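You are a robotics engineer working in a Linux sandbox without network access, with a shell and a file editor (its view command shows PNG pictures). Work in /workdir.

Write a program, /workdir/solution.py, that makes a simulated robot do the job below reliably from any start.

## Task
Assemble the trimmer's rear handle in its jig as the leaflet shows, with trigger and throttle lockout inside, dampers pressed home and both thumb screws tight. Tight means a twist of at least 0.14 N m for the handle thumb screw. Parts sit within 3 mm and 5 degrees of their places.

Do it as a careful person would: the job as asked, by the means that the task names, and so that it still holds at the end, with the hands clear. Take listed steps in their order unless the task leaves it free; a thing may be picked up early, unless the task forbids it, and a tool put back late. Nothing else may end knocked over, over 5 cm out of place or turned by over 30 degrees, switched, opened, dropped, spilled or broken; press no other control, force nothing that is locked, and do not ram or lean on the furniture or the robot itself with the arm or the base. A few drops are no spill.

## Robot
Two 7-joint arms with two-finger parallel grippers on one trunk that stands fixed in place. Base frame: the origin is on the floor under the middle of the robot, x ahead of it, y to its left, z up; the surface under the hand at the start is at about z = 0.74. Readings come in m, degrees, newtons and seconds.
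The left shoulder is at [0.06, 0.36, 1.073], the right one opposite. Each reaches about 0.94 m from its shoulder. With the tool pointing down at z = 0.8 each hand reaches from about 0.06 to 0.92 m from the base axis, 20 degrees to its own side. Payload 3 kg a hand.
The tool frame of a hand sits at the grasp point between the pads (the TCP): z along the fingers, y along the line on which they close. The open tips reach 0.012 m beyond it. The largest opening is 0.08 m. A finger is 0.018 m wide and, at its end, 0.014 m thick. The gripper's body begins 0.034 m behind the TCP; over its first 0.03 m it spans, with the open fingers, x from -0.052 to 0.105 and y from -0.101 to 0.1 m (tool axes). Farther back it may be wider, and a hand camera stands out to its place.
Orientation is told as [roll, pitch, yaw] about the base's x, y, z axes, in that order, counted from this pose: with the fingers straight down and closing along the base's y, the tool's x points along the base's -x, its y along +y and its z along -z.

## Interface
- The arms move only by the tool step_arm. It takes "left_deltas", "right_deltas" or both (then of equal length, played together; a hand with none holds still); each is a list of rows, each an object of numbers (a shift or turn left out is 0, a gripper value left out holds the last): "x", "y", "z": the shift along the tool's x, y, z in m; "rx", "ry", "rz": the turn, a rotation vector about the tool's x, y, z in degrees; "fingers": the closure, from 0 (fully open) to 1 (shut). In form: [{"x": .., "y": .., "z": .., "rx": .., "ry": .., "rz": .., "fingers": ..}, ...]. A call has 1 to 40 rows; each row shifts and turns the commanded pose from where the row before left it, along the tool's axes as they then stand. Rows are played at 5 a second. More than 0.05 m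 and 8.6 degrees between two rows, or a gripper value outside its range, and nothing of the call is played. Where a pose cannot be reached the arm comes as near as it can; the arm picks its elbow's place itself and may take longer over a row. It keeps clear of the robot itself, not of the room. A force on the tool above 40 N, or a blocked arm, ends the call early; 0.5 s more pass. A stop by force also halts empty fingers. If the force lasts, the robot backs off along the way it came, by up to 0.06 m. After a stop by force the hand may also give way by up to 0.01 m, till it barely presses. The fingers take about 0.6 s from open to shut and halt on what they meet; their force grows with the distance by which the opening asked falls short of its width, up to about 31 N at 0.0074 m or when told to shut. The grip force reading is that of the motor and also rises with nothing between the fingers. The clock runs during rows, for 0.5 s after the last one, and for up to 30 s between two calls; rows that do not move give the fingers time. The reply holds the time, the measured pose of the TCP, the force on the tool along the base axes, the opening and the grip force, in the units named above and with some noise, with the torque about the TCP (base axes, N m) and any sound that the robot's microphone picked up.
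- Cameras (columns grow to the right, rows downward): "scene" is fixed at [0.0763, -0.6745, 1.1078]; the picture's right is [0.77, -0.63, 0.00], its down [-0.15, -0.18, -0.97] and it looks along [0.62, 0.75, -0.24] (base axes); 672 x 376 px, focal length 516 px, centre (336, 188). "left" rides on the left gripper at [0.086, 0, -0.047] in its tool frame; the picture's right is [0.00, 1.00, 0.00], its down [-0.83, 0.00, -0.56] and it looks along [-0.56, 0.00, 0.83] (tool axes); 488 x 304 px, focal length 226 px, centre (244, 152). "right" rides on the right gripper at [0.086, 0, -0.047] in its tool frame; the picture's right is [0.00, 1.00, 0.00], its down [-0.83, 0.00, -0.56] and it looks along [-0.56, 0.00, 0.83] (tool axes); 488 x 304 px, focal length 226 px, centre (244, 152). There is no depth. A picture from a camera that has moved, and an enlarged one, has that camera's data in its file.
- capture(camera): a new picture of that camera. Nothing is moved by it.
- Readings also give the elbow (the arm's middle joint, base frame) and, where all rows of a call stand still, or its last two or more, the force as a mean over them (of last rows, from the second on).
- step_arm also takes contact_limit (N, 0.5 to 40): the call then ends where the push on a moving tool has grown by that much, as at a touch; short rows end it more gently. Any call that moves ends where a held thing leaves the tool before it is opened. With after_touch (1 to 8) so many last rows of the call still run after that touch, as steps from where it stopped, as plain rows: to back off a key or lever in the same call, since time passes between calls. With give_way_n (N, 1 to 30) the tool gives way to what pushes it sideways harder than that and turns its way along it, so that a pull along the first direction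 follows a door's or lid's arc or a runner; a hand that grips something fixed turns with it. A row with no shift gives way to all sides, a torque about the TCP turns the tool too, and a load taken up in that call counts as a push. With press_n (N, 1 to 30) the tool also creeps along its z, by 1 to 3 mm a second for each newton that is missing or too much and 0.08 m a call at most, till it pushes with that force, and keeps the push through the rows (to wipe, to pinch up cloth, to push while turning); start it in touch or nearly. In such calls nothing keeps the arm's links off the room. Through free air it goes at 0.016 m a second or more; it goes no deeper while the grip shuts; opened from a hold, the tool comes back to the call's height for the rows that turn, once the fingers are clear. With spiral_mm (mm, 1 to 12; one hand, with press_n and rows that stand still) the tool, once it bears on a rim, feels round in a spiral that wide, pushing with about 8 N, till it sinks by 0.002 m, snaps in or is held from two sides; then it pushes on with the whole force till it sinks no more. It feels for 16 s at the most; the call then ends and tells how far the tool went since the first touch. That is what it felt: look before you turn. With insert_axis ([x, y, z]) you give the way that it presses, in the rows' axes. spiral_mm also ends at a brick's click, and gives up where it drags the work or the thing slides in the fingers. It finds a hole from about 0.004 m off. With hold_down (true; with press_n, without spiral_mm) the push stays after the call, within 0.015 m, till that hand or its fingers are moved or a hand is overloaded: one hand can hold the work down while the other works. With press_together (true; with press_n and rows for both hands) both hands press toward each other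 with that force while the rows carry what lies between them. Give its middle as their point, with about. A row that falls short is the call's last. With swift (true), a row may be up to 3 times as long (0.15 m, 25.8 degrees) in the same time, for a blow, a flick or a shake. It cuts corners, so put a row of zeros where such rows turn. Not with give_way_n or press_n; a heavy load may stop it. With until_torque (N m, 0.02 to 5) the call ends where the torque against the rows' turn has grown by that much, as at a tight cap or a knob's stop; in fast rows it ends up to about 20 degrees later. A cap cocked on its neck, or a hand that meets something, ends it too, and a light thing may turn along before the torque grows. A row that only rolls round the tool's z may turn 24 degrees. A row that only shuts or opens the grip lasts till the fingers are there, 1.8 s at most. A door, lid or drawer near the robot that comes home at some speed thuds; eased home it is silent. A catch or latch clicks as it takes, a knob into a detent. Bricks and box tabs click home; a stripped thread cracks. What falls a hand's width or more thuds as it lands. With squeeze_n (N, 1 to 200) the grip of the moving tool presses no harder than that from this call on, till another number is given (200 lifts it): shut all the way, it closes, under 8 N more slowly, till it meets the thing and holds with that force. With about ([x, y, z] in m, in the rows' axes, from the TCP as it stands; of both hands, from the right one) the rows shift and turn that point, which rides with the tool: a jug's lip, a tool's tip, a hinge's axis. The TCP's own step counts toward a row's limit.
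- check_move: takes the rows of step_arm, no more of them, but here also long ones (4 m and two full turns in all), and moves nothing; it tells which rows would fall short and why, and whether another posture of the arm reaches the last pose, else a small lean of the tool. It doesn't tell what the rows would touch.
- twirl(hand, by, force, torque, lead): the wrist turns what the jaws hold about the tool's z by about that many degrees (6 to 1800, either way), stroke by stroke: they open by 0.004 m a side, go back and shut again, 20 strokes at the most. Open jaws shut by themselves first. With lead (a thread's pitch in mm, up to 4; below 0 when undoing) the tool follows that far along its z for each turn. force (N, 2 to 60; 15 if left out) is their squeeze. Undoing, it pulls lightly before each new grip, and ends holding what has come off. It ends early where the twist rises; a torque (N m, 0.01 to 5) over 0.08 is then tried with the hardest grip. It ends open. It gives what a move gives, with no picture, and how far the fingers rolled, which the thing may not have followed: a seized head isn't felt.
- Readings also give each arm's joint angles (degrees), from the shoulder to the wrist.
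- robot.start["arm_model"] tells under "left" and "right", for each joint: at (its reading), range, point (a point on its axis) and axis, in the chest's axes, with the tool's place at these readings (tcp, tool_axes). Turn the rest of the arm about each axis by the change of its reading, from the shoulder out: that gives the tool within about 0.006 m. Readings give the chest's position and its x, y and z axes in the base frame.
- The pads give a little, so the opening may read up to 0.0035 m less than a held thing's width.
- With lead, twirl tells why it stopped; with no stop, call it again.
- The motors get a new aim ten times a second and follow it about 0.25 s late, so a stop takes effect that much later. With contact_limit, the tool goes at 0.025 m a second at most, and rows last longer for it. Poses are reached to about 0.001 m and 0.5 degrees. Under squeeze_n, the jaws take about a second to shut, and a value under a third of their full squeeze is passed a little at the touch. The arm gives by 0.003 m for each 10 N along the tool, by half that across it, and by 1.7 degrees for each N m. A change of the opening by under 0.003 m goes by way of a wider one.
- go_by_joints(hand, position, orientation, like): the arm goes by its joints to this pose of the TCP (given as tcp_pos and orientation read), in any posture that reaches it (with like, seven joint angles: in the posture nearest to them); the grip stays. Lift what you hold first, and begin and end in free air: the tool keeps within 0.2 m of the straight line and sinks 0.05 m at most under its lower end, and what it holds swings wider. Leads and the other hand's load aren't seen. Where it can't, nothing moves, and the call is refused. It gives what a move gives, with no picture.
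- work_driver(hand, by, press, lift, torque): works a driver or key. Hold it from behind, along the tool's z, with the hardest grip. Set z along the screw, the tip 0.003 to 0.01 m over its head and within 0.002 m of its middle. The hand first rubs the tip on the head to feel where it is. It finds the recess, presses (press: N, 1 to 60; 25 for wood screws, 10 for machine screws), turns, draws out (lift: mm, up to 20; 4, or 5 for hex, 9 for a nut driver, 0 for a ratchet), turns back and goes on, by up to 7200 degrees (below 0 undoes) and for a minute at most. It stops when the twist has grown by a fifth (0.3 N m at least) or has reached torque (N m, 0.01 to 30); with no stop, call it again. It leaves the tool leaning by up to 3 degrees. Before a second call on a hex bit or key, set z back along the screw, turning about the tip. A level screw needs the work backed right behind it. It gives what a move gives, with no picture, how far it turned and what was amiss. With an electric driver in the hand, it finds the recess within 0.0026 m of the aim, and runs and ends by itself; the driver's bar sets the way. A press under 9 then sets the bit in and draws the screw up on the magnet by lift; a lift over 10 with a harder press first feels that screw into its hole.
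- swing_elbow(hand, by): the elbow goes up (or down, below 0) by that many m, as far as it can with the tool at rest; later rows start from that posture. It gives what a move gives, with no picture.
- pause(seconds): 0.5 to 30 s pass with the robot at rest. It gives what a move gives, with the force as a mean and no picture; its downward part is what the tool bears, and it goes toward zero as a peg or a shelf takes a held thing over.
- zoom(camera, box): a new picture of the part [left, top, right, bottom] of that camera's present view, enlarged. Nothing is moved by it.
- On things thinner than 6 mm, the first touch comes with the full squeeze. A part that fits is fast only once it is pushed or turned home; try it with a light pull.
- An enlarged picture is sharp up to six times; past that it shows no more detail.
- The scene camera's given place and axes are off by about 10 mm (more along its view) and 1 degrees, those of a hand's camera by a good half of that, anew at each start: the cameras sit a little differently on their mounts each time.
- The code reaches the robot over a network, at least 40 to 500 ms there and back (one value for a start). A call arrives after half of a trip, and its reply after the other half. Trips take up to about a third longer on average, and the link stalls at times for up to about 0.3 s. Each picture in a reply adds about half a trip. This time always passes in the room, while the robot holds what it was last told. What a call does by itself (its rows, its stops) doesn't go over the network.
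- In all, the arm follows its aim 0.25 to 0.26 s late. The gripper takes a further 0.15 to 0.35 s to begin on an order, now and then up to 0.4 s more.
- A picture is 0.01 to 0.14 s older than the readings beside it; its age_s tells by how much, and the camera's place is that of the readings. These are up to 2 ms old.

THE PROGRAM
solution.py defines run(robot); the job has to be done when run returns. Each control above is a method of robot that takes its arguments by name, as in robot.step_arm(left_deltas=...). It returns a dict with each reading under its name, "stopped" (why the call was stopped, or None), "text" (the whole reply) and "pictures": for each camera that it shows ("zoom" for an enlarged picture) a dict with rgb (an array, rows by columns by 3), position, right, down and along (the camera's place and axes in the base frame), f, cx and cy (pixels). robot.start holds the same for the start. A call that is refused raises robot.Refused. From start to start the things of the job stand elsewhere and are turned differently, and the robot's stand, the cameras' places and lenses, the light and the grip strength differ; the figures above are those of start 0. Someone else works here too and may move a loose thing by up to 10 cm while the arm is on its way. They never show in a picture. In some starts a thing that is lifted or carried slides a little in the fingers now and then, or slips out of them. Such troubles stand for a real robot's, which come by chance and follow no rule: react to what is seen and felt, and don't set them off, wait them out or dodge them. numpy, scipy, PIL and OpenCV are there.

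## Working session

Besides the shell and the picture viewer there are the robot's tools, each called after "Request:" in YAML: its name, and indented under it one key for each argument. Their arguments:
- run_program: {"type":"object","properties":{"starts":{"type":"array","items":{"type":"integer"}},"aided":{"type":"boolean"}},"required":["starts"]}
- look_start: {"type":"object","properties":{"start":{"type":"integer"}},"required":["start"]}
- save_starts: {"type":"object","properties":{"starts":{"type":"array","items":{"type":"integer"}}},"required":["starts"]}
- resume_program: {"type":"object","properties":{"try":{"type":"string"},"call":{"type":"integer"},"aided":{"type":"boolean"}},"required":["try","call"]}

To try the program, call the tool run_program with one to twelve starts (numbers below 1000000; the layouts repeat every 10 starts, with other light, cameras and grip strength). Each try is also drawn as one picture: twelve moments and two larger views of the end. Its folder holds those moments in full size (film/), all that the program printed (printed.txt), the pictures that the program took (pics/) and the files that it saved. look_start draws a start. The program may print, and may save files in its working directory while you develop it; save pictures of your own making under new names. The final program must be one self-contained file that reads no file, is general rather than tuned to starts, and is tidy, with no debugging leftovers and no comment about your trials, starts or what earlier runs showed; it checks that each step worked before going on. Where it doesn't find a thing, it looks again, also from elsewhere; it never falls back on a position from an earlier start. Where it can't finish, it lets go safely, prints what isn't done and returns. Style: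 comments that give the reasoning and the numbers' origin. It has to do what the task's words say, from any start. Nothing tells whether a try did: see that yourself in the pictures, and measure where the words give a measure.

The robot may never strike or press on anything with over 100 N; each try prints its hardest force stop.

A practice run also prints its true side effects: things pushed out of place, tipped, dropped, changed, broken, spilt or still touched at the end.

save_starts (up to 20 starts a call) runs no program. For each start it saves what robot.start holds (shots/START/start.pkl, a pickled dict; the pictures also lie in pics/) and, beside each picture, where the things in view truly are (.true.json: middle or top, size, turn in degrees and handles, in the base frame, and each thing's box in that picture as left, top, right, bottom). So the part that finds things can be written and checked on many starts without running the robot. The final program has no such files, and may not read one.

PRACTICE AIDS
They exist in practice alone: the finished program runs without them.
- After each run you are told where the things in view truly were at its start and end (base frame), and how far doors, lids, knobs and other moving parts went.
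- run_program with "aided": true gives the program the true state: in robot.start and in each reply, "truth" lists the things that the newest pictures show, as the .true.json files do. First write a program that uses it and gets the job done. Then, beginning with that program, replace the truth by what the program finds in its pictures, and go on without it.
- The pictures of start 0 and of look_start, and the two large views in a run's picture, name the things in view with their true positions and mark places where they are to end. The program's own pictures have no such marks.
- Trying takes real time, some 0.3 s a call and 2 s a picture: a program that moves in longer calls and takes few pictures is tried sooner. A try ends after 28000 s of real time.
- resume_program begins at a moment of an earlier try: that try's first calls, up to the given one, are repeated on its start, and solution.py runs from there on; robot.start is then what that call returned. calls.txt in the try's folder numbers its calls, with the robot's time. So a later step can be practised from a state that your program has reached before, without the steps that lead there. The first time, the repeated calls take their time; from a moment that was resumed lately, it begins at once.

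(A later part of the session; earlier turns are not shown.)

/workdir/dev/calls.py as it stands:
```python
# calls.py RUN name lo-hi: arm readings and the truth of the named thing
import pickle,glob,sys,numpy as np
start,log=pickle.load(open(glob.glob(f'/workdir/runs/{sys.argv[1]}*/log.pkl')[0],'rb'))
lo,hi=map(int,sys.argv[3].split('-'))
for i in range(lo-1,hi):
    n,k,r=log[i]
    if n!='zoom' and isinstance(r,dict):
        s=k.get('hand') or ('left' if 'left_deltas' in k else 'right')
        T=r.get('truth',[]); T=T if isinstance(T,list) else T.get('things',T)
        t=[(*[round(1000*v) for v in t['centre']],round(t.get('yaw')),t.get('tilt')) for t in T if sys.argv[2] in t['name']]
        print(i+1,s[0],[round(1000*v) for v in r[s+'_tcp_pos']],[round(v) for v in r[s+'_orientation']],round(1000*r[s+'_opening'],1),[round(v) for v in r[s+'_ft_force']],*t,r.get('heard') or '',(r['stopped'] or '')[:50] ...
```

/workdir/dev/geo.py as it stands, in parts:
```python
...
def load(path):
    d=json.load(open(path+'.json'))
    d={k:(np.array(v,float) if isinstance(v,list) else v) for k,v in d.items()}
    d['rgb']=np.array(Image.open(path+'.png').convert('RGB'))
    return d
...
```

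Request:
run_program:
  starts: [63,64,65,66,67,69,70]

```text
start 63: the program ran to its end; ended at 1009 s after 499 calls; force stops 0; side effects: none; picture: runs/039_start63/film.png
truly, at the start (base frame, m): upper handle shell middle [0.785, 0.108, 0.747], turned -106.0 degrees; throttle trigger middle [0.625, -0.098, 0.749], turned 156.0 degrees; throttle lockout lever middle [0.653, 0.219, 0.749], turned -90.0 degrees; return spring middle [0.883, -0.136, 0.749], turned -112.0 degrees; stop switch middle [0.728, -0.461, 0.749], turned 9.0 degrees; throttle cable guide middle [0.622, -0.317, 0.749], turned -13.0 degrees; vibration damper middle [0.762, -0.306, 0.749], turned -1.0 degrees; vibration damper middle [0.612, -0.488, 0.749], turned -50.0 degrees; handle thumb screw middle [0.693, -0.296, 0.757], turned -166.0 degrees; handle thumb screw middle [0.778, -0.356, 0.757], turned 104.0 degrees; lower handle shell middle [0.769, -0.149, 0.763], turned -90.0 degrees; line eyelet middle [0.665, -0.56, 0.75], turned -90.0 degrees
truly, at the end (base frame, m): upper handle shell middle [0.769, -0.15, 0.773], turned -90.0 degrees; throttle trigger middle [0.789, -0.183, 0.765], turned -89.0 degrees; throttle lockout lever middle [0.81, -0.132, 0.765], turned -90.0 degrees; return spring middle [0.799, -0.155, 0.765], turned -87.0 degrees; stop switch middle [0.81, -0.234, 0.765], turned -136.0 degrees; throttle cable guide middle [0.751, -0.253, 0.765], turned -90.0 degrees; vibration damper middle [0.774, -0.235, 0.766], turned -68.0 degrees; handle thumb screw middle [0.751, -0.22, 0.777], turned -172.0 degrees; handle thumb screw middle [0.736, -0.059, 0.777], turned 85.0 degrees; line eyelet middle [0.665, -0.635, 0.75], turned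 -84.0 degrees; line eyelet middle [0.665, -0.56, 0.75], turned -90.0 degrees; line head housing middle [0.795, -0.63, 0.761], turned -80.0 degrees; cracked pulley middle [0.795, 0.545, 0.756], turned -90.0 degrees; scrap tray middle [0.81, 0.71, 0.754], turned -90.0 degrees; friction plate middle [0.905, 0.545, 0.747], turned -90.0 degrees; screw block middle [0.85, -0.4, 0.753], turned -90.0 degrees
Trying again: the part has slipped out of the fingers.
Trying again: the part has slipped out of the fingers.
Trying again: the thumb screw isn't where it was.
The handle is assembled and both thumb screws are tight.

start 64: the program ran to its end; ended at 1305 s after 610 calls; force stops 0; side effects: none; picture: runs/039_start64/film.png
truly, at the start (base frame, m): upper handle shell middle [0.839, 0.283, 0.747], turned -169.0 degrees; throttle trigger middle [0.653, 0.173, 0.749], turned -119.0 degrees; throttle lockout lever middle [0.796, 0.14, 0.749], turned -27.0 degrees; return spring middle [0.723, 0.144, 0.749], turned -117.0 degrees; stop switch middle [0.698, -0.256, 0.749], turned 88.0 degrees; throttle cable guide middle [0.654, -0.165, 0.749], turned 50.0 degrees; vibration damper middle [0.659, -0.385, 0.749], turned -53.0 degrees; vibration damper middle [0.619, -0.381, 0.749], turned -60.0 degrees; handle thumb screw middle [0.788, -0.251, 0.757], turned 168.0 degrees; handle thumb screw middle [0.798, -0.435, 0.757], turned -45.0 degrees; line eyelet middle [0.665, -0.46, 0.75], turned -90.0 degrees; screw block middle [0.85, -0.3, 0.753], turned -90.0 degrees; lower handle shell middle [0.769, -0.049, 0.763], turned -90.0 degrees; line eyelet middle [0.665, -0.535, 0.75], turned -84.0 degrees; line head housing middle [0.795, -0.53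, 0.761], turned -80.0 degrees
truly, at the end (base frame, m): upper handle shell middle [0.769, -0.049, 0.773], turned -90.0 degrees; throttle trigger middle [0.791, -0.082, 0.765], turned -93.0 degrees; throttle lockout lever middle [0.808, -0.033, 0.765], turned -92.0 degrees; return spring middle [0.799, -0.055, 0.765], turned -89.0 degrees; stop switch middle [0.81, -0.134, 0.765], turned -136.0 degrees; throttle cable guide middle [0.751, -0.152, 0.765], turned -90.0 degrees; handle thumb screw middle [0.751, -0.12, 0.777], turned 156.0 degrees; handle thumb screw middle [0.736, 0.041, 0.777], turned 32.0 degrees; line eyelet middle [0.665, -0.535, 0.75], turned -84.0 degrees; line eyelet middle [0.665, -0.46, 0.75], turned -90.0 degrees; cracked pulley middle [0.795, 0.645, 0.756], turned -90.0 degrees; line head housing middle [0.795, -0.53, 0.761], turned -80.0 degrees; scrap tray middle [0.81, 0.81, 0.754], turned -90.0 degrees; friction plate middle [0.905, 0.645, 0.747], turned -90.0 degrees
Trying again: the part has slipped out of the fingers.
Trying again: the part has slipped out of the fingers.
Trying again: the part has slipped out of the fingers.
Trying again: the upper shell isn't where it was.
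The handle is assembled and both thumb screws are tight.

start 65: the program ran to its end; ended at 1081 s after 515 calls; force stops 0; side effects: none; picture: runs/039_start65/film.png
truly, at the start (base frame, m): upper handle shell middle [0.768, 0.311, 0.747], turned -72.0 degrees; throttle trigger middle [0.596, 0.16, 0.749], turned 31.0 degrees; throttle lockout lever middle [0.623, 0.264, 0.749], turned 103.0 degrees; return spring middle [0.884, 0.062, 0.749], turned 138.0 degrees; stop switch middle [0.756, -0.295, 0.749], turned 113.0 degrees; throttle cable guide middle [0.634, -0.336, 0.749], turned -173.0 degrees; vibration damper middle [0.915, -0.289, 0.749], turned 17.0 degrees; vibration damper middle [0.791, -0.194, 0.749], turned 148.0 degrees; handle thumb screw middle [0.696, -0.273, 0.757], turned 46.0 degrees; handle thumb screw middle [0.758, -0.145, 0.757], turned 47.0 degrees; line eyelet middle [0.665, -0.41, 0.75], turned -90.0 degrees; line eyelet middle [0.665, -0.485, 0.75], turned -84.0 degrees; lower handle shell middle [0.769, 0.001, 0.763], turned -90.0 degrees; screw block middle [0.85, -0.25, 0.753], turned -90.0 degrees; line head housing middle [0.795, -0.48, 0.761], turned -80.0 degrees
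truly, at the end (base frame, m): upper handle shell middle [0.769, 0.001, 0.773], turned -90.0 degrees; throttle trigger middle [0.79, -0.031, 0.765], turned -93.0 degrees; throttle lockout lever middle [0.808, 0.018, 0.765], turned -91.0 degrees; return spring middle [0.799, -0.004, 0.765], turned -87.0 degrees; stop switch middle [0.809, -0.084, 0.765], turned -136.0 degrees; vibration damper middle [0.726, -0.084, 0.766], turned -55.0 degrees; vibration damper middle [0.773, -0.084, 0.766], turned -76.0 degrees; handle thumb screw middle [0.736, 0.092, 0.777], turned -121.0 degrees; handle thumb screw middle [0.75, -0.069, 0.777], turned 96.0 degrees; feed spring middle [0.67, -0.59, 0.747], turned -90.0 degrees; line eyelet middle [0.665, -0.485, 0.75], turned -84.0 degrees; line eyelet middle [0.665, -0.41, 0.75], turned -90.0 degrees; cracked pulley middle [0.795, 0.695, 0.756], turned -90.0 degrees; scrap tray middle [0.81, 0.86, 0.754], turned -90.0 degrees; friction plate middle [0.905, 0.695, 0.747], turned -90.0 degrees
Trying again: the fingers closed to 0 mm on the return spring.
The handle is assembled and both thumb screws are tight.

start 66: the program ran to its end; ended at 1004 s after 513 calls; force stops 0; side effects: none; picture: runs/039_start66/film.png
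truly, at the start (base frame, m): upper handle shell middle [0.873, 0.179, 0.747], turned -89.0 degrees; throttle trigger middle [0.67, 0.058, 0.749], turned 178.0 degrees; throttle lockout lever middle [0.669, 0.195, 0.749], turned 164.0 degrees; return spring middle [0.773, -0.385, 0.749], turned -124.0 degrees; stop switch middle [0.585, -0.512, 0.749], turned 105.0 degrees; throttle cable guide middle [0.609, -0.079, 0.749], turned -29.0 degrees; vibration damper middle [0.711, -0.4, 0.749], turned 109.0 degrees; vibration damper middle [0.627, -0.266, 0.749], turned 169.0 degrees; handle thumb screw middle [0.792, -0.306, 0.757], turned -16.0 degrees; handle thumb screw middle [0.639, -0.191, 0.757], turned -108.0 degrees; line eyelet middle [0.665, -0.56, 0.75], turned -90.0 degrees
truly, at the end (base frame, m): upper handle shell middle [0.769, -0.149, 0.773], turned -90.0 degrees; throttle trigger middle [0.789, -0.182, 0.765], turned -89.0 degrees; throttle lockout lever middle [0.808, -0.132, 0.765], turned -90.0 degrees; throttle cable guide middle [0.751, -0.252, 0.765], turned -90.0 degrees; handle thumb screw middle [0.751, -0.219, 0.777], turned -3.0 degrees; handle thumb screw middle [0.735, -0.058, 0.777], turned 87.0 degrees; line eyelet middle [0.665, -0.635, 0.75], turned -84.0 degrees; line eyelet middle [0.665, -0.56, 0.75], turned -90.0 degrees; line head housing middle [0.795, -0.63, 0.761], turned -80.0 degrees; cracked pulley middle [0.795, 0.545, 0.756], turned -90.0 degrees; scrap tray middle [0.81, 0.71, 0.754], turned -90.0 degrees; friction plate middle [0.905, 0.545, 0.747], turned -90.0 degrees; screw block middle [0.85, -0.4, 0.753], turned -90.0 degrees
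Trying again: the throttle lockout isn't where it was.
The handle is assembled and both thumb screws are tight.

start 67: the program ran to its end; ended at 990 s after 492 calls; force stops 0; side effects: none; picture: runs/039_start67/film.png
truly, at the start (base frame, m): upper handle shell middle [0.888, 0.109, 0.747], turned -110.0 degrees; throttle trigger middle [0.641, -0.01, 0.749], turned 13.0 degrees; throttle lockout lever middle [0.734, 0.067, 0.749], turned -114.0 degrees; return spring middle [0.904, -0.338, 0.749], turned -150.0 degrees; stop switch middle [0.594, -0.318, 0.749], turned -180.0 degrees; throttle cable guide middle [0.604, -0.43, 0.749], turned 66.0 degrees; vibration damper middle [0.661, -0.544, 0.749], turned -75.0 degrees; vibration damper middle [0.628, -0.183, 0.749], turned -154.0 degrees; handle thumb screw middle [0.796, -0.37, 0.757], turned -125.0 degrees; handle thumb screw middle [0.675, -0.445, 0.757], turned 97.0 degrees; line eyelet middle [0.665, -0.61, 0.75], turned -90.0 degrees; lower handle shell middle [0.769, -0.199, 0.763], turned -90.0 degrees
truly, at the end (base frame, m): upper handle shell middle [0.769, -0.199, 0.773], turned -91.0 degrees; throttle trigger middle [0.789, -0.233, 0.765], turned -91.0 degrees; throttle lockout lever middle [0.809, -0.183, 0.765], turned -91.0 degrees; stop switch middle [0.809, -0.284, 0.765], turned -136.0 degrees; throttle cable guide middle [0.75, -0.302, 0.765], turned -90.0 degrees; vibration damper middle [0.773, -0.284, 0.766], turned 158.0 degrees; handle thumb screw middle [0.75, -0.269, 0.777], turned 42.0 degrees; handle thumb screw middle [0.736, -0.108, 0.777], turned 156.0 degrees; line eyelet middle [0.665, -0.61, 0.75], turned -90.0 degrees; line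 eyelet middle [0.665, -0.685, 0.75], turned -84.0 degrees; feed spring middle [0.67, -0.79, 0.747], turned -90.0 degrees; line head housing middle [0.795, -0.68, 0.761], turned -80.0 degrees; scrap tray middle [0.81, 0.66, 0.754], turned -90.0 degrees; cracked pulley middle [0.795, 0.495, 0.756], turned -90.0 degrees; screw block middle [0.85, -0.45, 0.753], turned -90.0 degrees; recoil starter housing middle [0.805, 0.88, 0.764], turned -90.0 degrees
The handle is assembled and both thumb screws are tight.

start 69: the program ran to its end; ended at 1264 s after 492 calls; force stops 0; side effects: none; picture: runs/039_start69/film.png
truly, at the start (base frame, m): upper handle shell middle [0.823, 0.169, 0.747], turned -92.0 degrees; throttle trigger middle [0.653, 0.227, 0.749], turned -167.0 degrees; throttle lockout lever middle [0.595, -0.01, 0.749], turned -55.0 degrees; return spring middle [0.687, 0.097, 0.749], turned -144.0 degrees; stop switch middle [0.664, -0.278, 0.749], turned -21.0 degrees; throttle cable guide middle [0.569, -0.281, 0.749], turned 86.0 degrees; vibration damper middle [0.642, -0.13, 0.749], turned 103.0 degrees; vibration damper middle [0.641, -0.36, 0.749], turned 160.0 degrees; handle thumb screw middle [0.703, -0.352, 0.757], turned -94.0 degrees; handle thumb screw middle [0.669, -0.183, 0.757], turned -113.0 degrees
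truly, at the end (base frame, m): upper handle shell middle [0.769, -0.098, 0.773], turned -90.0 degrees; throttle trigger middle [0.79, -0.131, 0.765], turned -91.0 degrees; throttle lockout lever middle [0.808, -0.081, 0.765], turned -90.0 degrees; return spring middle [0.798, -0.103, 0.765], turned -88.0 degrees; stop switch middle [0.809, -0.183, 0.765], turned -136.0 degrees; throttle cable guide middle [0.751, -0.201, 0.765], turned -90.0 degrees; vibration damper middle [0.774, -0.184, 0.766], turned -121.0 degrees; vibration damper middle [0.727, -0.184, 0.766], turned 174.0 degrees; handle thumb screw middle [0.735, -0.008, 0.777], turned -40.0 degrees; handle thumb screw middle [0.75, -0.169, 0.777], turned -124.0 degrees; line eyelet middle [0.665, -0.585, 0.75], turned -84.0 degrees; feed spring middle [0.67, -0.69, 0.747], turned -90.0 degrees; line eyelet middle [0.665, -0.51, 0.75], turned -90.0 degrees; line head housing middle [0.795, -0.58, 0.761], turned -80.0 degrees; cracked pulley middle [0.795, 0.595, 0.756], turned -90.0 degrees; scrap tray middle [0.81, 0.76, 0.754], turned -90.0 degrees
Trying again: the trigger isn't where it was.
The handle is assembled and both thumb screws are tight.

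start 70: the program ran to its end; ended at 961 s after 418 calls; force stops 0; side effects: none; picture: runs/039_start70/film.png
truly, at the start (base frame, m): upper handle shell middle [0.823, 0.277, 0.747], turned 61.0 degrees; throttle trigger middle [0.604, 0.191, 0.749], turned 40.0 degrees; throttle lockout lever middle [0.582, 0.339, 0.749], turned 49.0 degrees; return spring middle [0.758, -0.198, 0.749], turned 31.0 degrees; stop switch middle [0.83, -0.155, 0.749], turned -46.0 degrees; throttle cable guide middle [0.629, -0.225, 0.749], turned -140.0 degrees; vibration damper middle [0.671, -0.248, 0.749], turned 23.0 degrees; vibration damper middle [0.722, -0.23, 0.749], turned 90.0 degrees; handle thumb screw middle [0.899, -0.304, 0.757], turned -135.0 degrees; handle thumb screw middle [0.893, -0.139, 0.757], turned 56.0 degrees; line eyelet middle [0.665, -0.41, 0.75], turned -90.0 degrees; screw block middle [0.85, -0.25, 0.753], turned -90.0 degrees; lower handle shell middle [0.769, 0.001, 0.763], turned -90.0 degrees; line eyelet middle [0.665, -0.485, 0.75], turned -84.0 degrees; line head housing middle [0.795, -0.48, 0.761], turned -80.0 degrees
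truly, at the end (base frame, m): upper handle shell middle [0.769, 0.001, 0.773], turned -90.0 degrees; throttle trigger middle [0.789, -0.033, 0.765], turned -90.0 degrees; throttle lockout lever middle [0.808, 0.017, 0.765], turned -92.0 degrees; return spring middle [0.798, -0.005, 0.765], turned -91.0 degrees; stop switch middle [0.809, -0.085, 0.765], turned -136.0 degrees; handle thumb screw middle [0.736, 0.091, 0.777], turned -152.0 degrees; handle thumb screw middle [0.751, -0.07, 0.777], turned 26.0 degrees; feed spring middle [0.67, -0.59, 0.747], turned -90.0 degrees; line eyelet middle [0.665, -0.485, 0.75], turned -84.0 degrees; line eyelet middle [0.665, -0.41, 0.75], turned -90.0 degrees; cracked pulley middle [0.795, 0.695, 0.756], turned -90.0 degrees; line head housing middle [0.795, -0.48, 0.761], turned -80.0 degrees; scrap tray middle [0.81, 0.86, 0.754], turned -90.0 degrees; friction plate middle [0.905, 0.695, 0.747], turned -90.0 degrees
The handle is assembled and both thumb screws are tight.
```

```bash
cd /workdir/dev; cat > t70.py <<'E'
import pickle,glob,sys
for d in sorted(glob.glob('/workdir/runs/03[678]*/log.pkl')):
    start,log=pickle.load(open(d,'rb')); out=[]
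    tw=[i for i,e in enumerate(log) if e[0]=='twirl']
    if not tw: continue
    lid=next(i for i,(n,k,r) in enumerate(log) if isinstance(r,dict) and any('upper' in t['name'] and abs(t['centre'][2]-.773)<.0015 and abs(t['yaw']+90)<3 and t['centre'][0]>.76 and t['centre'][1]<.01 for t in r.get('truth',[])))
    gap=[i for i in range(1,len(tw)) if tw[i]-tw[i-1]>1][0]
    marks=[lid-3,lid+4,tw[0]-1,tw[gap-1],tw[gap]-1,len(log)-1]
    for name in ('return spring','trigger','lockout'):
        seq=[]
        for m in marks:
            seq.append(next(int(t['yaw'])+90 for n,k,r in log[m::-1] if isinstance(r,dict) for t in r.get('truth',[]) if name in t['name']))
        out.append(seq)
    print(d.split('/')[-2],*out,[log[i][1]['hand'][0] for i in (tw[0],tw[-1])])
E
./py t70.py
```

```text
036_start44 [1, 2, 2, 1, 1, 1] [0, 0, 0, 0, -1, 0] [0, 0, 0, 1, 0, 1] ['r', 'l']
036_start45 [0, 0, 0, 0, 0, 0] [1, 0, 0, 1, 1, 1] [-1, -1, -1, -2, -2, -2] ['r', 'l']
036_start46 [0, 1, 1, 0, 0, 1] [3, 3, 3, 3, 3, 2] [-1, -1, -1, -2, -2, -2] ['r', 'r']
036_start47 [0, 0, 0, 1, 1, 1] [-1, -1, -1, 1, 1, 0] [0, 0, 0, 1, 1, 1] ['r', 'r']
036_start49 [0, 0, 0, 0, 0, 1] [2, 2, 2, 0, 0, 1] [0, 0, 0, 1, 1, 1] ['r', 'r']
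036_start50 [0, 0, 1, 0, 0, 0] [1, 1, 1, 3, 3, 2] [-2, -2, -2, -2, -2, -2] ['r', 'l']
037_start48 [0, 0, 0, 1, 0, 0] [1, 1, 1, 1, 1, 1] [3, 3, 3, 3, 3, 2] ['r', 'r']
037_start51 [-1, -1, -1, -1, -1, -1] [1, 1, 1, 2, 2, 2] [0, 0, 0, 0, 0, 0] ['r', 'l']
037_start52 [-2, -2, -2, -1, -2, -1] [0, 0, 0, 1, 1, 1] [0, 0, 0, 0, -1, 0] ['r', 'r']
037_start53 [0, 0, 0, 1, 1, 1] [1, 1, 1, 1, 0, 0] [0, 0, 0, 0, 0, 0] ['r', 'r']
037_start55 [0, 1, 1, 0, 0, 0] [0, 1, 1, 0, 0, -1] [1, 2, 2, 1, 1, 1] ['r', 'l']
037_start57 [1, 1, 1, 1, 1, 2] [0, 0, 0, 0, 0, 0] [0, 0, 0, 0, 0, 1] ['r', 'r']
037_start58 [1, 1, 1, 2, 2, 2] [0, 0, 0, 0, -1, -1] [2, 2, 2, 4, 3, 3] ['r', 'r']
038_start54 [-1, -1, -1, 0, -1, -1] [0, 0, 0, 1, 0, 1] [0, 0, 0, 0, -1, 0] ['r', 'l']
038_start56 [0, 1, 1, 1, 0, 0] [0, 1, 1, 1, 1, 1] [0, 1, 1, 1, 0, 0] ['r', 'r']
038_start59 [0, 0, 0, 0, 0, -1] [-2, -1, -1, -1, -1, -2] [0, 1, 1, 1, 1, 0] ['r', 'r']
038_start60 [-1, -1, -1, -1, -1, 0] [1, 1, 1, 2, 2, 2] [-1, -2, -2, -2, -2, -2] ['r', 'l']
038_start61 [0, 0, 0, -1, -1, 1] [1, 1, 1, 2, 2, 3] [0, 0, 0, 0, 0, -1] ['r', 'l']
038_start62 [-1, -1, -1, -1, -2, -1] [0, 0, 0, 0, 0, 0] [0, 0, 0, 1, 0, 0] ['r', 'r']
038_start68 [0, 0, 0, 0, 0, 0] [0, 0, 0, 1, 0, 0] [1, 0, 0, 1, 1, 1] ['r', 'r']
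```

View /workdir/runs/039_start66/film.png

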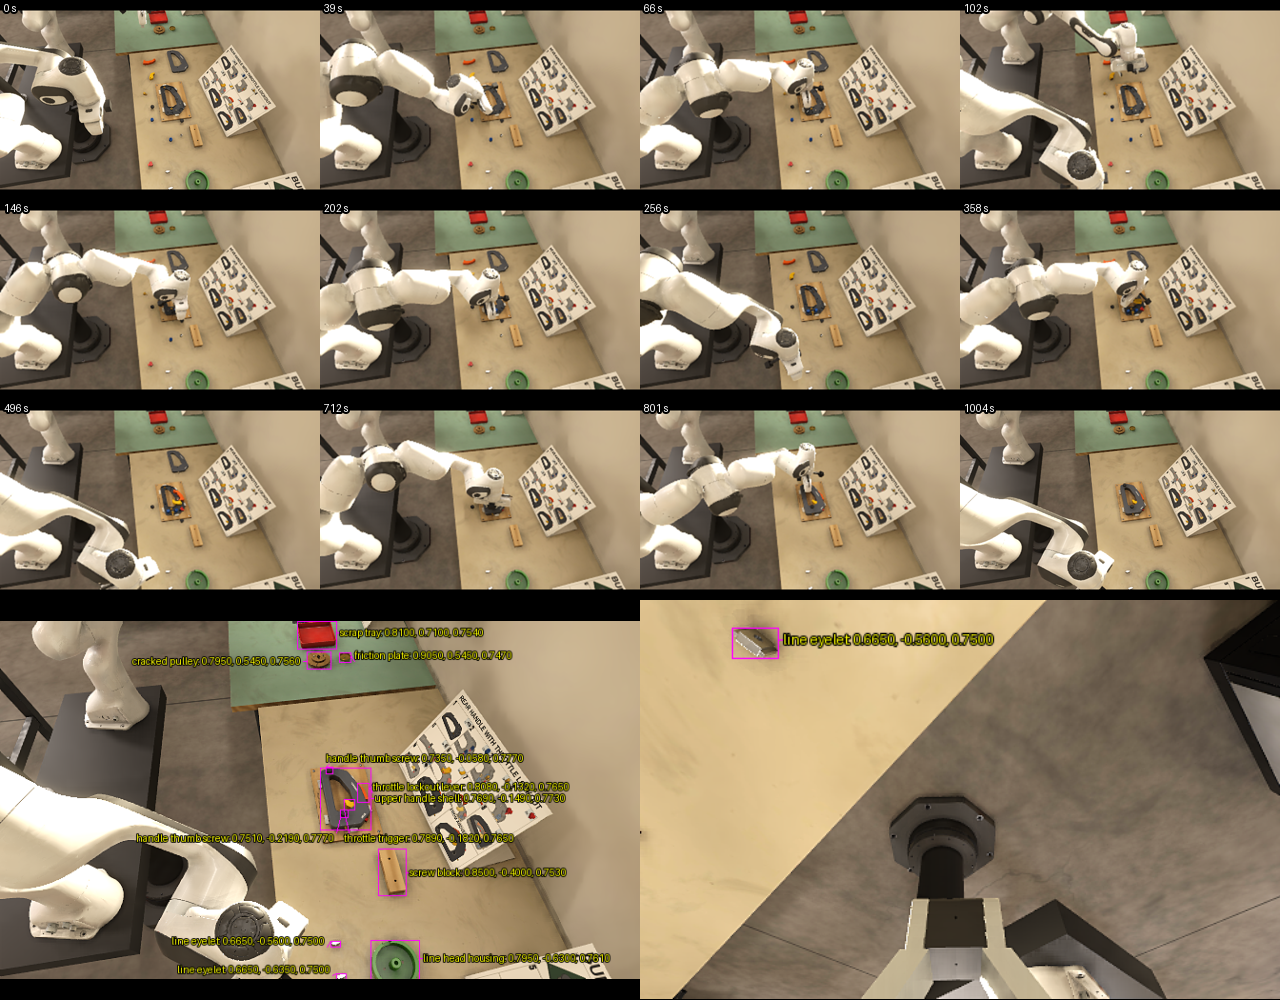

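```bash
cd /workdir/runs; for d in 03[678]*; do echo "$d $(grep -E 'plan trigger.*direct' $d/notes.txt | tail -1 | cut -d' ' -f1,4,8-16) | $(grep -A6 -E 'plan trigger.*direct' $d/notes.txt | grep 'in hand' | tail -1 | cut -d'[' -f2) | $(grep 'sits trigger' $d/notes.txt | head -2 | awk '{printf "%s ", $(NF-2)}')"; done; cd ../dev; ./py calls.py 036_start46 trigger 362-381
```

```text
036_start44 209 right pitch -12.00 -12.00 yaw -139.80 grip [-19.6 -37.52 24.38] | 0.07 0.36 0.06 -0.2 -0.24 0.93] | 0.16 0.45 
036_start45 228 right pitch -6.00 -6.00 yaw 40.20 grip [-21.68 -39.28 24.01] | -1.27 -0.35 -0.49 0.02 0.38 0.68] | 0.36 0.85 
036_start46 363 right pitch 0.00 -0.00 yaw -139.80 grip [-21 -38.7 23.5] | 0.15 -0.18 0.01 -0.29 0.05 0.22] | 3.29 3.35 
036_start47 266 right pitch -0.00 0.00 yaw 40.20 grip [-21 -38.7 23.5] | 0.46 -1.16 -0.55 -0.04 0.13 -1.42] | -0.03 0.38 
036_start48 348 right pitch 0.00 0.00 yaw 40.20 grip [-21 -38.7 23.5] | -1.14 -0.01 0.46 0.27 0.22 1.55] | 0.22 0.17 
036_start49 277 right pitch -0.00 0.00 yaw -139.80 grip [-21 -38.7 23.5] | 1.07 -0.34 0.69 -0.09 -0.4 -0.47] | 0.73 2.21 
036_start50 218 right pitch -6.00 -6.00 yaw 40.20 grip [-21.68 -39.28 24.01] | -2.22 -0.39 0.4 -0.25 0.25 2.03] | 0.91 1.55 
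037_start48 274 right pitch 0.00 0.00 yaw 40.20 grip [-21 -38.7 23.5] | -1.26 -0.51 0.11 0.08 0.01 0.94] | 1.49 1.60 
037_start51 353 left pitch -12.00 -12.00 yaw 40.20 grip [-22.4 -39.88 24.38] | -0.38 -0.16 -0.22 -0.07 0.07 0.21] | 0.74 1.50 
037_start52 296 right pitch 12.00 12.00 yaw -139.80 grip [-22.4 -39.88 24.38] | 0.82 0.32 -0.59 0.32 -0.11 0.06] | 0.73 0.58 
037_start53 341 right pitch 0.00 -0.00 yaw -139.80 grip [-21 -38.7 23.5] | -0.5 -0.56 0.48 0.02 0.42 0.58] | 1.15 0.94 
037_start55 250 right pitch -6.00 -6.00 yaw 40.20 grip [-21.68 -39.28 24.01] | -1.75 -0.59 -0.48 -0.27 0.27 0.98] | 0.32 0.44 
037_start57 321 right pitch -0.00 0.00 yaw 40.20 grip [-21 -38.7 23.5] | 0.18 -1.11 -0.51 -0.12 0.05 -1.12] | -0.50 -0.33 
037_start58 276 right pitch 0.00 0.00 yaw 40.20 grip [-21 -38.7 23.5] | -0.46 -0.11 -0.5 0.17 0.11 0.68] | 0.19 0.59 
038_start54 271 right pitch -12.00 -12.00 yaw -139.80 grip [-19.6 -37.52 24.38] | 0.57 -0.49 0.01 0.03 -0.56 -0.24] | 0.45 0.57 
038_start56 210 right pitch -0.00 -0.00 yaw -139.80 grip [-21 -38.7 23.5] | -1.17 -0.41 0.01 -0.12 0.02 1.18] | 0.66 0.80 
038_start59 291 right pitch -0.00 -0.00 yaw -139.80 grip [-21 -38.7 23.5] | -0.1 -0.13 0.21 0.24 0.01 0.4] | -1.97 -1.17 
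038_start60 229 right pitch -6.00 -6.00 yaw 40.20 grip [-21.68 -39.28 24.01] | -0.69 -0.49 -0.09 -0.26 0.29 0.57] | 0.69 1.23 
038_start61 246 left pitch -12.00 -12.00 yaw 40.20 grip [-22.4 -39.88 24.38] | -0.23 -0.81 0.26 0.22 -0 -0.11] | 0.50 1.35 
038_start62 330 right pitch 6.00 6.00 yaw -139.80 grip [-21.68 -39.28 24.01] | -0.43 0.32 0.54 0.3 -0.41 0.89] | 3.32 3.68 
038_start68 271 right pitch -0.00 0.00 yaw 40.20 grip [-21 -38.7 23.5] | -0.84 -0.6 0.97 -0.41 0.26 0.24] | 0.54 1.11 
362 r [679, 78, 823] [0, 0, 38] 79.5 [0, 1, 0] (670, 58, 749, 178, 0)  
364 r [681, 78, 777] [0, 0, 38] 25.6 [0, 0, -1] (670, 58, 749, 178, 0)  
365 r [681, 79, 765] [0, 0, 38] 25.6 [0, -1, 0] (670, 58, 749, 178, 0)  
367 r [681, 79, 764] [0, 0, 38] 25.6 [0, 0, 1] (670, 58, 749, 178, 0)  
368 r [680, 78, 764] [0, 0, 38] 25.6 [0, 0, 0] (670, 58, 749, 178, 0)  
369 r [680, 78, 764] [0, 0, 38] 16.3 [0, 0, -1] (670, 58, 749, 178, 0)  
370 r [680, 78, 764] [0, 0, 38] 16.3 [0, -1, 0] (670, 58, 749, 178, 0)  
372 r [680, 78, 788] [0, 0, 38] 16.3 [0, 0, -1] (670, 58, 774, 178, 0)  
373 r [765, -174, 820] [0, 0, 130] 16.1 [0, 0, 0] (786, -184, 804, -90, 3)  
374 r [768, -173, 818] [0, 0, 131] 16.1 [0, 0, 0] (789, -183, 802, -89, 3)  
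376 r [767, -173, 803] [-1, 1, 130] 16.1 [0, 0, 0] (789, -184, 789, -90, 2)  
377 r [766, -173, 803] [0, 2, 130] 16.1 [-1, 0, 0] (788, -183, 788, -90, 1)  
379 r [767, -174, 780] [0, 1, 130] 16.0 [0, 0, 0] (789, -184, 766, -89, 1)  stopped in row 14 (right hand): the force on the t
380 r [767, -174, 780] [0, 1, 130] 23.8 [0, 1, 0] (789, -184, 765, -88, 0)  
381 r [767, -176, 801] [0, 1, 130] 23.8 [0, 0, 1] (789, -184, 765, -88, 0)  
```

Request:
run_program:
  starts: [71,72,73,74,75,77,78]

```text
start 71: the program ran to its end; ended at 1033 s after 473 calls; force stops 0; side effects: none; picture: runs/040_start71/film.png
truly, at the start (base frame, m): upper handle shell middle [0.943, 0.316, 0.747], turned -163.0 degrees; throttle trigger middle [0.683, 0.38, 0.749], turned 6.0 degrees; throttle lockout lever middle [0.656, 0.228, 0.749], turned 73.0 degrees; return spring middle [0.641, -0.15, 0.749], turned 121.0 degrees; stop switch middle [0.738, -0.269, 0.749], turned 87.0 degrees; throttle cable guide middle [0.884, -0.13, 0.749], turned -173.0 degrees; vibration damper middle [0.662, 0.107, 0.749], turned -43.0 degrees; vibration damper middle [0.587, -0.138, 0.749], turned -5.0 degrees; handle thumb screw middle [0.805, -0.152, 0.757], turned 81.0 degrees; handle thumb screw middle [0.786, -0.356, 0.757], turned -124.0 degrees; line eyelet middle [0.665, -0.41, 0.75], turned -90.0 degrees; line eyelet middle [0.665, -0.485, 0.75], turned -84.0 degrees; screw block middle [0.85, -0.25, 0.753], turned -90.0 degrees; lower handle shell middle [0.769, 0.001, 0.763], turned -90.0 degrees
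truly, at the end (base frame, m): upper handle shell middle [0.769, 0.001, 0.773], turned -91.0 degrees; throttle trigger middle [0.789, -0.033, 0.765], turned -91.0 degrees; throttle lockout lever middle [0.809, 0.018, 0.765], turned -91.0 degrees; return spring middle [0.799, -0.005, 0.765], turned -91.0 degrees; stop switch middle [0.809, -0.084, 0.765], turned -136.0 degrees; throttle cable guide middle [0.75, -0.102, 0.765], turned -91.0 degrees; vibration damper middle [0.726, -0.084, 0.766], turned -64.0 degrees; vibration damper middle [0.773, -0.084, 0.766], turned 112.0 degrees; handle thumb screw middle [0.75, -0.069, 0.777], turned 52.0 degrees; handle thumb screw middle [0.736, 0.092, 0.777], turned -28.0 degrees; feed spring middle [0.67, -0.59, 0.747], turned -90.0 degrees; line eyelet middle [0.665, -0.485, 0.75], turned -84.0 degrees; line eyelet middle [0.665, -0.41, 0.75], turned -90.0 degrees; cracked pulley middle [0.795, 0.695, 0.756], turned -90.0 degrees; line head housing middle [0.795, -0.48, 0.761], turned -80.0 degrees; scrap tray middle [0.81, 0.86, 0.754], turned -90.0 degrees
The handle is assembled and both thumb screws are tight.

start 72: the program ran to its end; ended at 1171 s after 588 calls; force stops 0; side effects: none; picture: runs/040_start72/film.png
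truly, at the start (base frame, m): upper handle shell middle [0.886, 0.07, 0.747], turned -78.0 degrees; throttle trigger middle [0.727, 0.025, 0.749], turned 168.0 degrees; throttle lockout lever middle [0.681, 0.173, 0.749], turned 131.0 degrees; return spring middle [0.621, -0.096, 0.749], turned 80.0 degrees; stop switch middle [0.716, -0.394, 0.749], turned -2.0 degrees; throttle cable guide middle [0.643, -0.286, 0.749], turned -61.0 degrees; vibration damper middle [0.614, -0.239, 0.749], turned 57.0 degrees; vibration damper middle [0.763, -0.367, 0.749], turned -168.0 degrees; handle thumb screw middle [0.695, -0.138, 0.757], turned 35.0 degrees; handle thumb screw middle [0.939, -0.282, 0.757], turned 42.0 degrees
truly, at the end (base frame, m): upper handle shell middle [0.819, -0.199, 0.773], turned -90.0 degrees; throttle trigger middle [0.838, -0.233, 0.765], turned -88.0 degrees; throttle lockout lever middle [0.858, -0.182, 0.765], turned -91.0 degrees; return spring middle [0.848, -0.204, 0.765], turned -92.0 degrees; throttle cable guide middle [0.8, -0.302, 0.765], turned -90.0 degrees; vibration damper middle [0.776, -0.284, 0.766], turned -112.0 degrees; vibration damper middle [0.823, -0.284, 0.766], turned 158.0 degrees; handle thumb screw middle [0.785, -0.108, 0.777], turned 169.0 degrees; handle thumb screw middle [0.8, -0.269, 0.777], turned -78.0 degrees; line eyelet middle [0.715, -0.61, 0.75], turned -90.0 degrees; line eyelet middle [0.715, -0.685, 0.75], turned -84.0 degrees; line head housing middle [0.845, -0.68, 0.761], turned -80.0 degrees; scrap tray middle [0.86, 0.66, 0.754], turned -90.0 degrees; cracked pulley middle [0.845, 0.495, 0.756], turned -90.0 degrees
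Trying again: the fingers closed to 0 mm on the trigger.
The handle is assembled and both thumb screws are tight.

start 73: the program ran to its end; ended at 942 s after 449 calls; force stops 0; side effects: none; picture: runs/040_start73/film.png
truly, at the start (base frame, m): upper handle shell middle [0.785, 0.109, 0.747], turned -106.0 degrees; throttle trigger middle [0.625, -0.098, 0.749], turned 156.0 degrees; throttle lockout lever middle [0.653, 0.219, 0.749], turned -90.0 degrees; return spring middle [0.884, -0.136, 0.749], turned -112.0 degrees; stop switch middle [0.728, -0.46, 0.749], turned 9.0 degrees; throttle cable guide middle [0.622, -0.317, 0.749], turned -13.0 degrees; vibration damper middle [0.762, -0.306, 0.749], turned -1.0 degrees; vibration damper middle [0.612, -0.487, 0.749], turned -50.0 degrees; handle thumb screw middle [0.693, -0.296, 0.757], turned -166.0 degrees; handle thumb screw middle [0.778, -0.356, 0.757], turned 104.0 degrees; line eyelet middle [0.665, -0.56, 0.75], turned -90.0 degrees; lower handle shell middle [0.769, -0.149, 0.763], turned -90.0 degrees
truly, at the end (base frame, m): upper handle shell middle [0.77, -0.149, 0.773], turned -90.0 degrees; throttle trigger middle [0.79, -0.182, 0.765], turned -91.0 degrees; throttle lockout lever middle [0.809, -0.133, 0.765], turned -91.0 degrees; return spring middle [0.799, -0.154, 0.765], turned -89.0 degrees; stop switch middle [0.81, -0.234, 0.765], turned -136.0 degrees; throttle cable guide middle [0.751, -0.252, 0.765], turned -90.0 degrees; handle thumb screw middle [0.751, -0.219, 0.777], turned -178.0 degrees; handle thumb screw middle [0.736, -0.058, 0.777], turned 165.0 degrees; line eyelet middle [0.665, -0.635, 0.75], turned -84.0 degrees; line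 eyelet middle [0.665, -0.56, 0.75], turned -90.0 degrees; feed spring middle [0.67, -0.74, 0.747], turned -90.0 degrees; line head housing middle [0.795, -0.63, 0.761], turned -80.0 degrees; cracked pulley middle [0.795, 0.545, 0.756], turned -90.0 degrees; scrap tray middle [0.81, 0.71, 0.754], turned -90.0 degrees; friction plate middle [0.905, 0.545, 0.747], turned -90.0 degrees; screw block middle [0.85, -0.4, 0.753], turned -90.0 degrees
Trying again: the trigger isn't where it was.
The handle is assembled and both thumb screws are tight.

start 74: the program ran to its end; ended at 1373 s after 912 calls; force stops 0; side effects: none; picture: runs/040_start74/film.png
truly, at the start (base frame, m): upper handle shell middle [0.839, 0.283, 0.747], turned -169.0 degrees; throttle trigger middle [0.653, 0.173, 0.749], turned -119.0 degrees; throttle lockout lever middle [0.796, 0.14, 0.749], turned -27.0 degrees; return spring middle [0.723, 0.144, 0.749], turned -117.0 degrees; stop switch middle [0.698, -0.256, 0.749], turned 88.0 degrees; throttle cable guide middle [0.654, -0.165, 0.749], turned 50.0 degrees; vibration damper middle [0.659, -0.385, 0.749], turned -53.0 degrees; vibration damper middle [0.619, -0.381, 0.749], turned -60.0 degrees; handle thumb screw middle [0.788, -0.251, 0.757], turned 168.0 degrees; handle thumb screw middle [0.798, -0.435, 0.757], turned -45.0 degrees; line eyelet middle [0.665, -0.46, 0.75], turned -90.0 degrees; lower handle shell middle [0.769, -0.049, 0.763], turned -90.0 degrees; line eyelet middle [0.665, -0.535, 0.75], turned -84.0 degrees
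truly, at the end (base frame, m): upper handle shell middle [0.839, 0.283, 0.747], turned -169.0 degrees; throttle trigger middle [0.653, 0.173, 0.749], turned -119.0 degrees; throttle lockout lever middle [0.796, 0.14, 0.749], turned -27.0 degrees; return spring middle [0.783, 0.015, 0.761], turned 157.0 degrees; stop switch middle [0.81, -0.133, 0.765], turned -136.0 degrees; throttle cable guide middle [0.751, -0.151, 0.765], turned -90.0 degrees; vibration damper middle [0.774, -0.133, 0.766], turned 97.0 degrees; vibration damper middle [0.727, -0.134, 0.766], turned -45.0 degrees; handle thumb screw middle [0.788, -0.251, 0.757], turned 168.0 degrees; handle thumb screw middle [0.798, -0.435, 0.757], turned -45.0 degrees; line eyelet middle [0.665, -0.535, 0.75], turned -84.0 degrees; line eyelet middle [0.665, -0.46, 0.75], turned -90.0 degrees; cracked pulley middle [0.795, 0.645, 0.756], turned -90.0 degrees; line head housing middle [0.795, -0.53, 0.761], turned -80.0 degrees; scrap tray middle [0.81, 0.81, 0.754], turned -90.0 degrees; friction plate middle [0.905, 0.645, 0.747], turned -90.0 degrees
Trying again: the part has slipped out of the fingers.
Trying again: the fingers closed to 0 mm on the cable guide.
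Trying again: the part has slipped out of the fingers.
Trying again: the part has slipped out of the fingers.
Trying again: there is no way to take the return spring.
Trying again: there is no way to take the return spring.
Stopped: there is no way to take the return spring. Not done: return spring, trigger, throttle lockout, upper shell, thumb screw, thumb screw.

start 75: the program ran to its end; ended at 1272 s after 690 calls; force stops 0; side effects: none; picture: runs/040_start75/film.png
truly, at the start (base frame, m): upper handle shell middle [0.768, 0.311, 0.747], turned -72.0 degrees; throttle trigger middle [0.596, 0.16, 0.749], turned 31.0 degrees; throttle lockout lever middle [0.623, 0.263, 0.749], turned 103.0 degrees; return spring middle [0.884, 0.062, 0.749], turned 138.0 degrees; stop switch middle [0.756, -0.295, 0.749], turned 113.0 degrees; throttle cable guide middle [0.634, -0.336, 0.749], turned -173.0 degrees; vibration damper middle [0.915, -0.29, 0.749], turned 17.0 degrees; vibration damper middle [0.791, -0.194, 0.749], turned 148.0 degrees; handle thumb screw middle [0.695, -0.274, 0.757], turned 46.0 degrees; handle thumb screw middle [0.758, -0.145, 0.757], turned 47.0 degrees; line eyelet middle [0.665, -0.41, 0.75], turned -90.0 degrees; line eyelet middle [0.665, -0.485, 0.75], turned -84.0 degrees; screw block middle [0.85, -0.25, 0.753], turned -90.0 degrees; lower handle shell middle [0.769, 0.001, 0.763], turned -90.0 degrees
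truly, at the end (base frame, m): upper handle shell middle [0.769, 0.002, 0.773], turned -89.0 degrees; throttle trigger middle [0.789, -0.032, 0.765], turned -88.0 degrees; throttle lockout lever middle [0.807, 0.019, 0.765], turned -91.0 degrees; return spring middle [0.798, -0.004, 0.765], turned -91.0 degrees; stop switch middle [0.81, -0.082, 0.765], turned -135.0 degrees; vibration damper middle [0.727, -0.084, 0.766], turned 20.0 degrees; vibration damper middle [0.774, -0.083, 0.766], turned -163.0 degrees; handle thumb screw middle [0.734, 0.092, 0.777], turned -118.0 degrees; handle thumb screw middle [0.751, -0.069, 0.777], turned 90.0 degrees; feed spring middle [0.67, -0.59, 0.747], turned -90.0 degrees; line eyelet middle [0.665, -0.485, 0.75], turned -84.0 degrees; line eyelet middle [0.665, -0.41, 0.75], turned -90.0 degrees; cracked pulley middle [0.795, 0.695, 0.756], turned -90.0 degrees; line head housing middle [0.795, -0.48, 0.761], turned -80.0 degrees; scrap tray middle [0.81, 0.86, 0.754], turned -90.0 degrees; friction plate middle [0.905, 0.695, 0.747], turned -90.0 degrees
Trying again: the damper isn't where it was.
Trying again: the fingers closed to 0 mm on the trigger.
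Trying again: the fingers closed to 0 mm on the trigger.
The handle is assembled and both thumb screws are tight.

start 77: the program ran to its end; ended at 1076 s after 453 calls; force stops 0; side effects: none; picture: runs/040_start77/film.png
truly, at the start (base frame, m): upper handle shell middle [0.888, 0.109, 0.747], turned -110.0 degrees; throttle trigger middle [0.641, -0.01, 0.749], turned 13.0 degrees; throttle lockout lever middle [0.734, 0.067, 0.749], turned -114.0 degrees; return spring middle [0.904, -0.338, 0.749], turned -150.0 degrees; stop switch middle [0.594, -0.318, 0.749], turned -180.0 degrees; throttle cable guide middle [0.604, -0.43, 0.749], turned 66.0 degrees; vibration damper middle [0.661, -0.544, 0.749], turned -75.0 degrees; vibration damper middle [0.628, -0.183, 0.749], turned -154.0 degrees; handle thumb screw middle [0.796, -0.37, 0.757], turned -125.0 degrees; handle thumb screw middle [0.675, -0.445, 0.757], turned 97.0 degrees; line eyelet middle [0.665, -0.61, 0.75], turned -90.0 degrees
truly, at the end (base frame, m): upper handle shell middle [0.77, -0.199, 0.773], turned -90.0 degrees; throttle trigger middle [0.79, -0.233, 0.765], turned -90.0 degrees; throttle lockout lever middle [0.809, -0.182, 0.765], turned -91.0 degrees; return spring middle [0.799, -0.205, 0.765], turned -89.0 degrees; stop switch middle [0.81, -0.284, 0.765], turned -136.0 degrees; throttle cable guide middle [0.751, -0.302, 0.765], turned -90.0 degrees; vibration damper middle [0.774, -0.284, 0.766], turned 160.0 degrees; handle thumb screw middle [0.751, -0.269, 0.777], turned 36.0 degrees; handle thumb screw middle [0.736, -0.108, 0.777], turned 152.0 degrees; line eyelet middle [0.665, -0.61, 0.75], turned -90.0 degrees; line eyelet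 middle [0.665, -0.685, 0.75], turned -84.0 degrees; feed spring middle [0.67, -0.79, 0.747], turned -90.0 degrees; line head housing middle [0.795, -0.68, 0.761], turned -80.0 degrees; scrap tray middle [0.81, 0.66, 0.754], turned -90.0 degrees; cracked pulley middle [0.795, 0.495, 0.756], turned -90.0 degrees; screw block middle [0.85, -0.45, 0.753], turned -90.0 degrees
The handle is assembled and both thumb screws are tight.

start 78: the program ran to its end; ended at 1830 s after 1089 calls; force stops 0; side effects: none; picture: runs/040_start78/film.png
truly, at the start (base frame, m): upper handle shell middle [0.886, 0.216, 0.747], turned 162.0 degrees; throttle trigger middle [0.621, -0.034, 0.749], turned 49.0 degrees; throttle lockout lever middle [0.643, 0.22, 0.749], turned 9.0 degrees; return spring middle [0.888, 0.084, 0.749], turned -93.0 degrees; stop switch middle [0.807, -0.447, 0.749], turned -161.0 degrees; throttle cable guide middle [0.681, -0.25, 0.749], turned 154.0 degrees; vibration damper middle [0.771, -0.298, 0.749], turned 70.0 degrees; vibration damper middle [0.608, -0.204, 0.749], turned 8.0 degrees; handle thumb screw middle [0.597, -0.306, 0.757], turned 25.0 degrees; handle thumb screw middle [0.57, -0.152, 0.757], turned -26.0 degrees; line eyelet middle [0.665, -0.51, 0.75], turned -90.0 degrees; line eyelet middle [0.665, -0.585, 0.75], turned -84.0 degrees; lower handle shell middle [0.769, -0.099, 0.763], turned -90.0 degrees; screw block middle [0.85, -0.35, 0.753], turned -90.0 degrees
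truly, at the end (base frame, m): upper handle shell middle [0.769, -0.099, 0.773], turned -90.0 degrees; throttle trigger middle [0.789, -0.133, 0.765], turned -90.0 degrees; throttle lockout lever middle [0.809, -0.083, 0.765], turned -90.0 degrees; return spring middle [0.798, -0.105, 0.765], turned -89.0 degrees; throttle cable guide middle [0.75, -0.202, 0.765], turned -90.0 degrees; vibration damper middle [0.774, -0.185, 0.766], turned -143.0 degrees; vibration damper middle [0.727, -0.185, 0.766], turned 124.0 degrees; handle thumb screw middle [0.736, -0.009, 0.777], turned 98.0 degrees; handle thumb screw middle [0.751, -0.17, 0.777], turned -54.0 degrees; line eyelet middle [0.665, -0.585, 0.75], turned -84.0 degrees; feed spring middle [0.67, -0.69, 0.747], turned -90.0 degrees; line eyelet middle [0.665, -0.51, 0.75], turned -90.0 degrees; line head housing middle [0.795, -0.58, 0.761], turned -80.0 degrees; cracked pulley middle [0.795, 0.595, 0.756], turned -90.0 degrees; scrap tray middle [0.81, 0.76, 0.754], turned -90.0 degrees; friction plate middle [0.905, 0.595, 0.747], turned -90.0 degrees
Trying again: the damper isn't where it was.
Trying again: the part has slipped out of the fingers.
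Trying again: the part has slipped out of the fingers.
Trying again: the fingers met something over the cable guide.
Trying again: there is no way to take the cable guide.
Trying again: the part has slipped out of the fingers.
The handle is assembled and both thumb screws are tight.
```

```bash
cp /workdir/solution.py /workdir/solution_040.py; cd /workdir/runs/040_start75; ls; ls pics | wc -l; ls pics | head -4; sed -n '1,3p' calls.txt | cut -c1-300; grep -n -i -E "heard|thud" calls.txt | head
```

```text
calls.txt
film
film.png
pics
printed.txt
solution.py
382
000_left.json
000_left.png
000_right.json
000_right.png
1 2.8 s step_arm
2 8.8 s step_arm
3 8.8 s zoom
```

```bash
cd /workdir/runs/040_start75; ls pics | sed -n '7,14p'; cat pics/$(ls pics | grep zoom.json | head -1) | tr -d ' \n' | cut -c1-400; echo; cat > /workdir/dev/t71.py <<'E'
# where each saved picture of a run looks
import glob,json,sys,numpy as np
from PIL import Image
for f in sorted(glob.glob(f'/workdir/runs/{sys.argv[1]}/pics/*zoom*.json')):
    j=json.load(open(f)); w,h=Image.open(f[:-4]+'png').size
    g=lambda *k:next(j[x] for x in k if x in j)
    p=np.array(j['position']); d=np.array(j['along'])+np.array(j['right'])*(w/2-j['cx'])/j['f']+np.array(j['down'])*(h/2-j['cy'])/j['f']
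    q=p+d*(0.755-p[2])/d[2]
    if np.hypot(q[0]*1000-float(sys.argv[2]),q[1]*1000-float(sys.argv[3]))<float(sys.argv[4]): print(f.split('/')[-1][:-5],(q[:2]*1000).round().astype(int),round(p[2]*1000),end='; ')
E
/workdir/dev/py /workdir/dev/t71.py 040_start75 596 160 130
```

```text
004_zoom.json
004_zoom.png
005_zoom.json
005_zoom.png
006_zoom.json
006_zoom.png
007_zoom.json
007_zoom.png
{"position":[0.6818,0.3109,1.0681],"right":[-0.0023,-1.0,-0.0008],"down":[-1.0,0.0023,0.0071],"along":[-0.0071,0.0008,-1.0],"f":452.6,"cx":488.0,"cy":304.0,"age_s":0.044}

007_zoom [574 142] 1068; 019_zoom [571 211] 1070; 041_zoom [572  51] 1071; 300_zoom [709 176] 872; 310_zoom [694 166] 952; 312_zoom [701 163] 953; 314_zoom [701 165] 896; 320_zoom [701 164] 836; 323_zoom [701 165] 836; 348_zoom [593 149] 864; 353_zoom [591 136] 804; 358_zoom [591 136] 804; 396_zoom [653  59] 1014; 402_zoom [586 114] 968; 492_zoom [652  57] 1009; 498_zoom [608  86] 976; 577_zoom [626 264] 853; 583_zoom [657 246] 793; 589_zoom [657 246] 792; 710_zoom [677  78] 897; 717_zoom [692  81] 882; 
```

```bash
cd /workdir/dev; cat > t72.py <<'E'
import sys,glob,numpy as np,cv2
ims=[]
for a in sys.argv[1:]:
    run,ns=a.split(':')
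    for n in ns.split(','):
        im=cv2.resize(cv2.imread(glob.glob(f'/workdir/runs/{run}/pics/{n}*.png')[0]),(400,250)); im=np.ascontiguousarray(im); cv2.putText(im,n,(3,14),0,0.5,(255,255,255),2); ims.append(im)
while len(ims)%3: ims.append(0*ims[0])
cv2.imwrite('/workdir/pics/a.png',np.vstack([np.hstack(ims[i:i+3]) for i in range(0,len(ims),3)]))
E
ls ../runs/040_start75/pics | grep png | awk -F_ '$1>=348 && $1<=560' | tr '\n' ' ' | sed 's/_zoom.png//g'; ./py t72.py 040_start75:348,353,358,396,402,498
```

```text
348 353 358 361 364 372 374 376 378 380 387 394 395 396 397 399 400 401 402 404 406 408 418 429 431 433 435 439 443 448 456 462 469 472 474 476 478 483 490 491 492 493 495 496 497 498 500 503 505 518 530 532 534 536 542 546 549 558 
```

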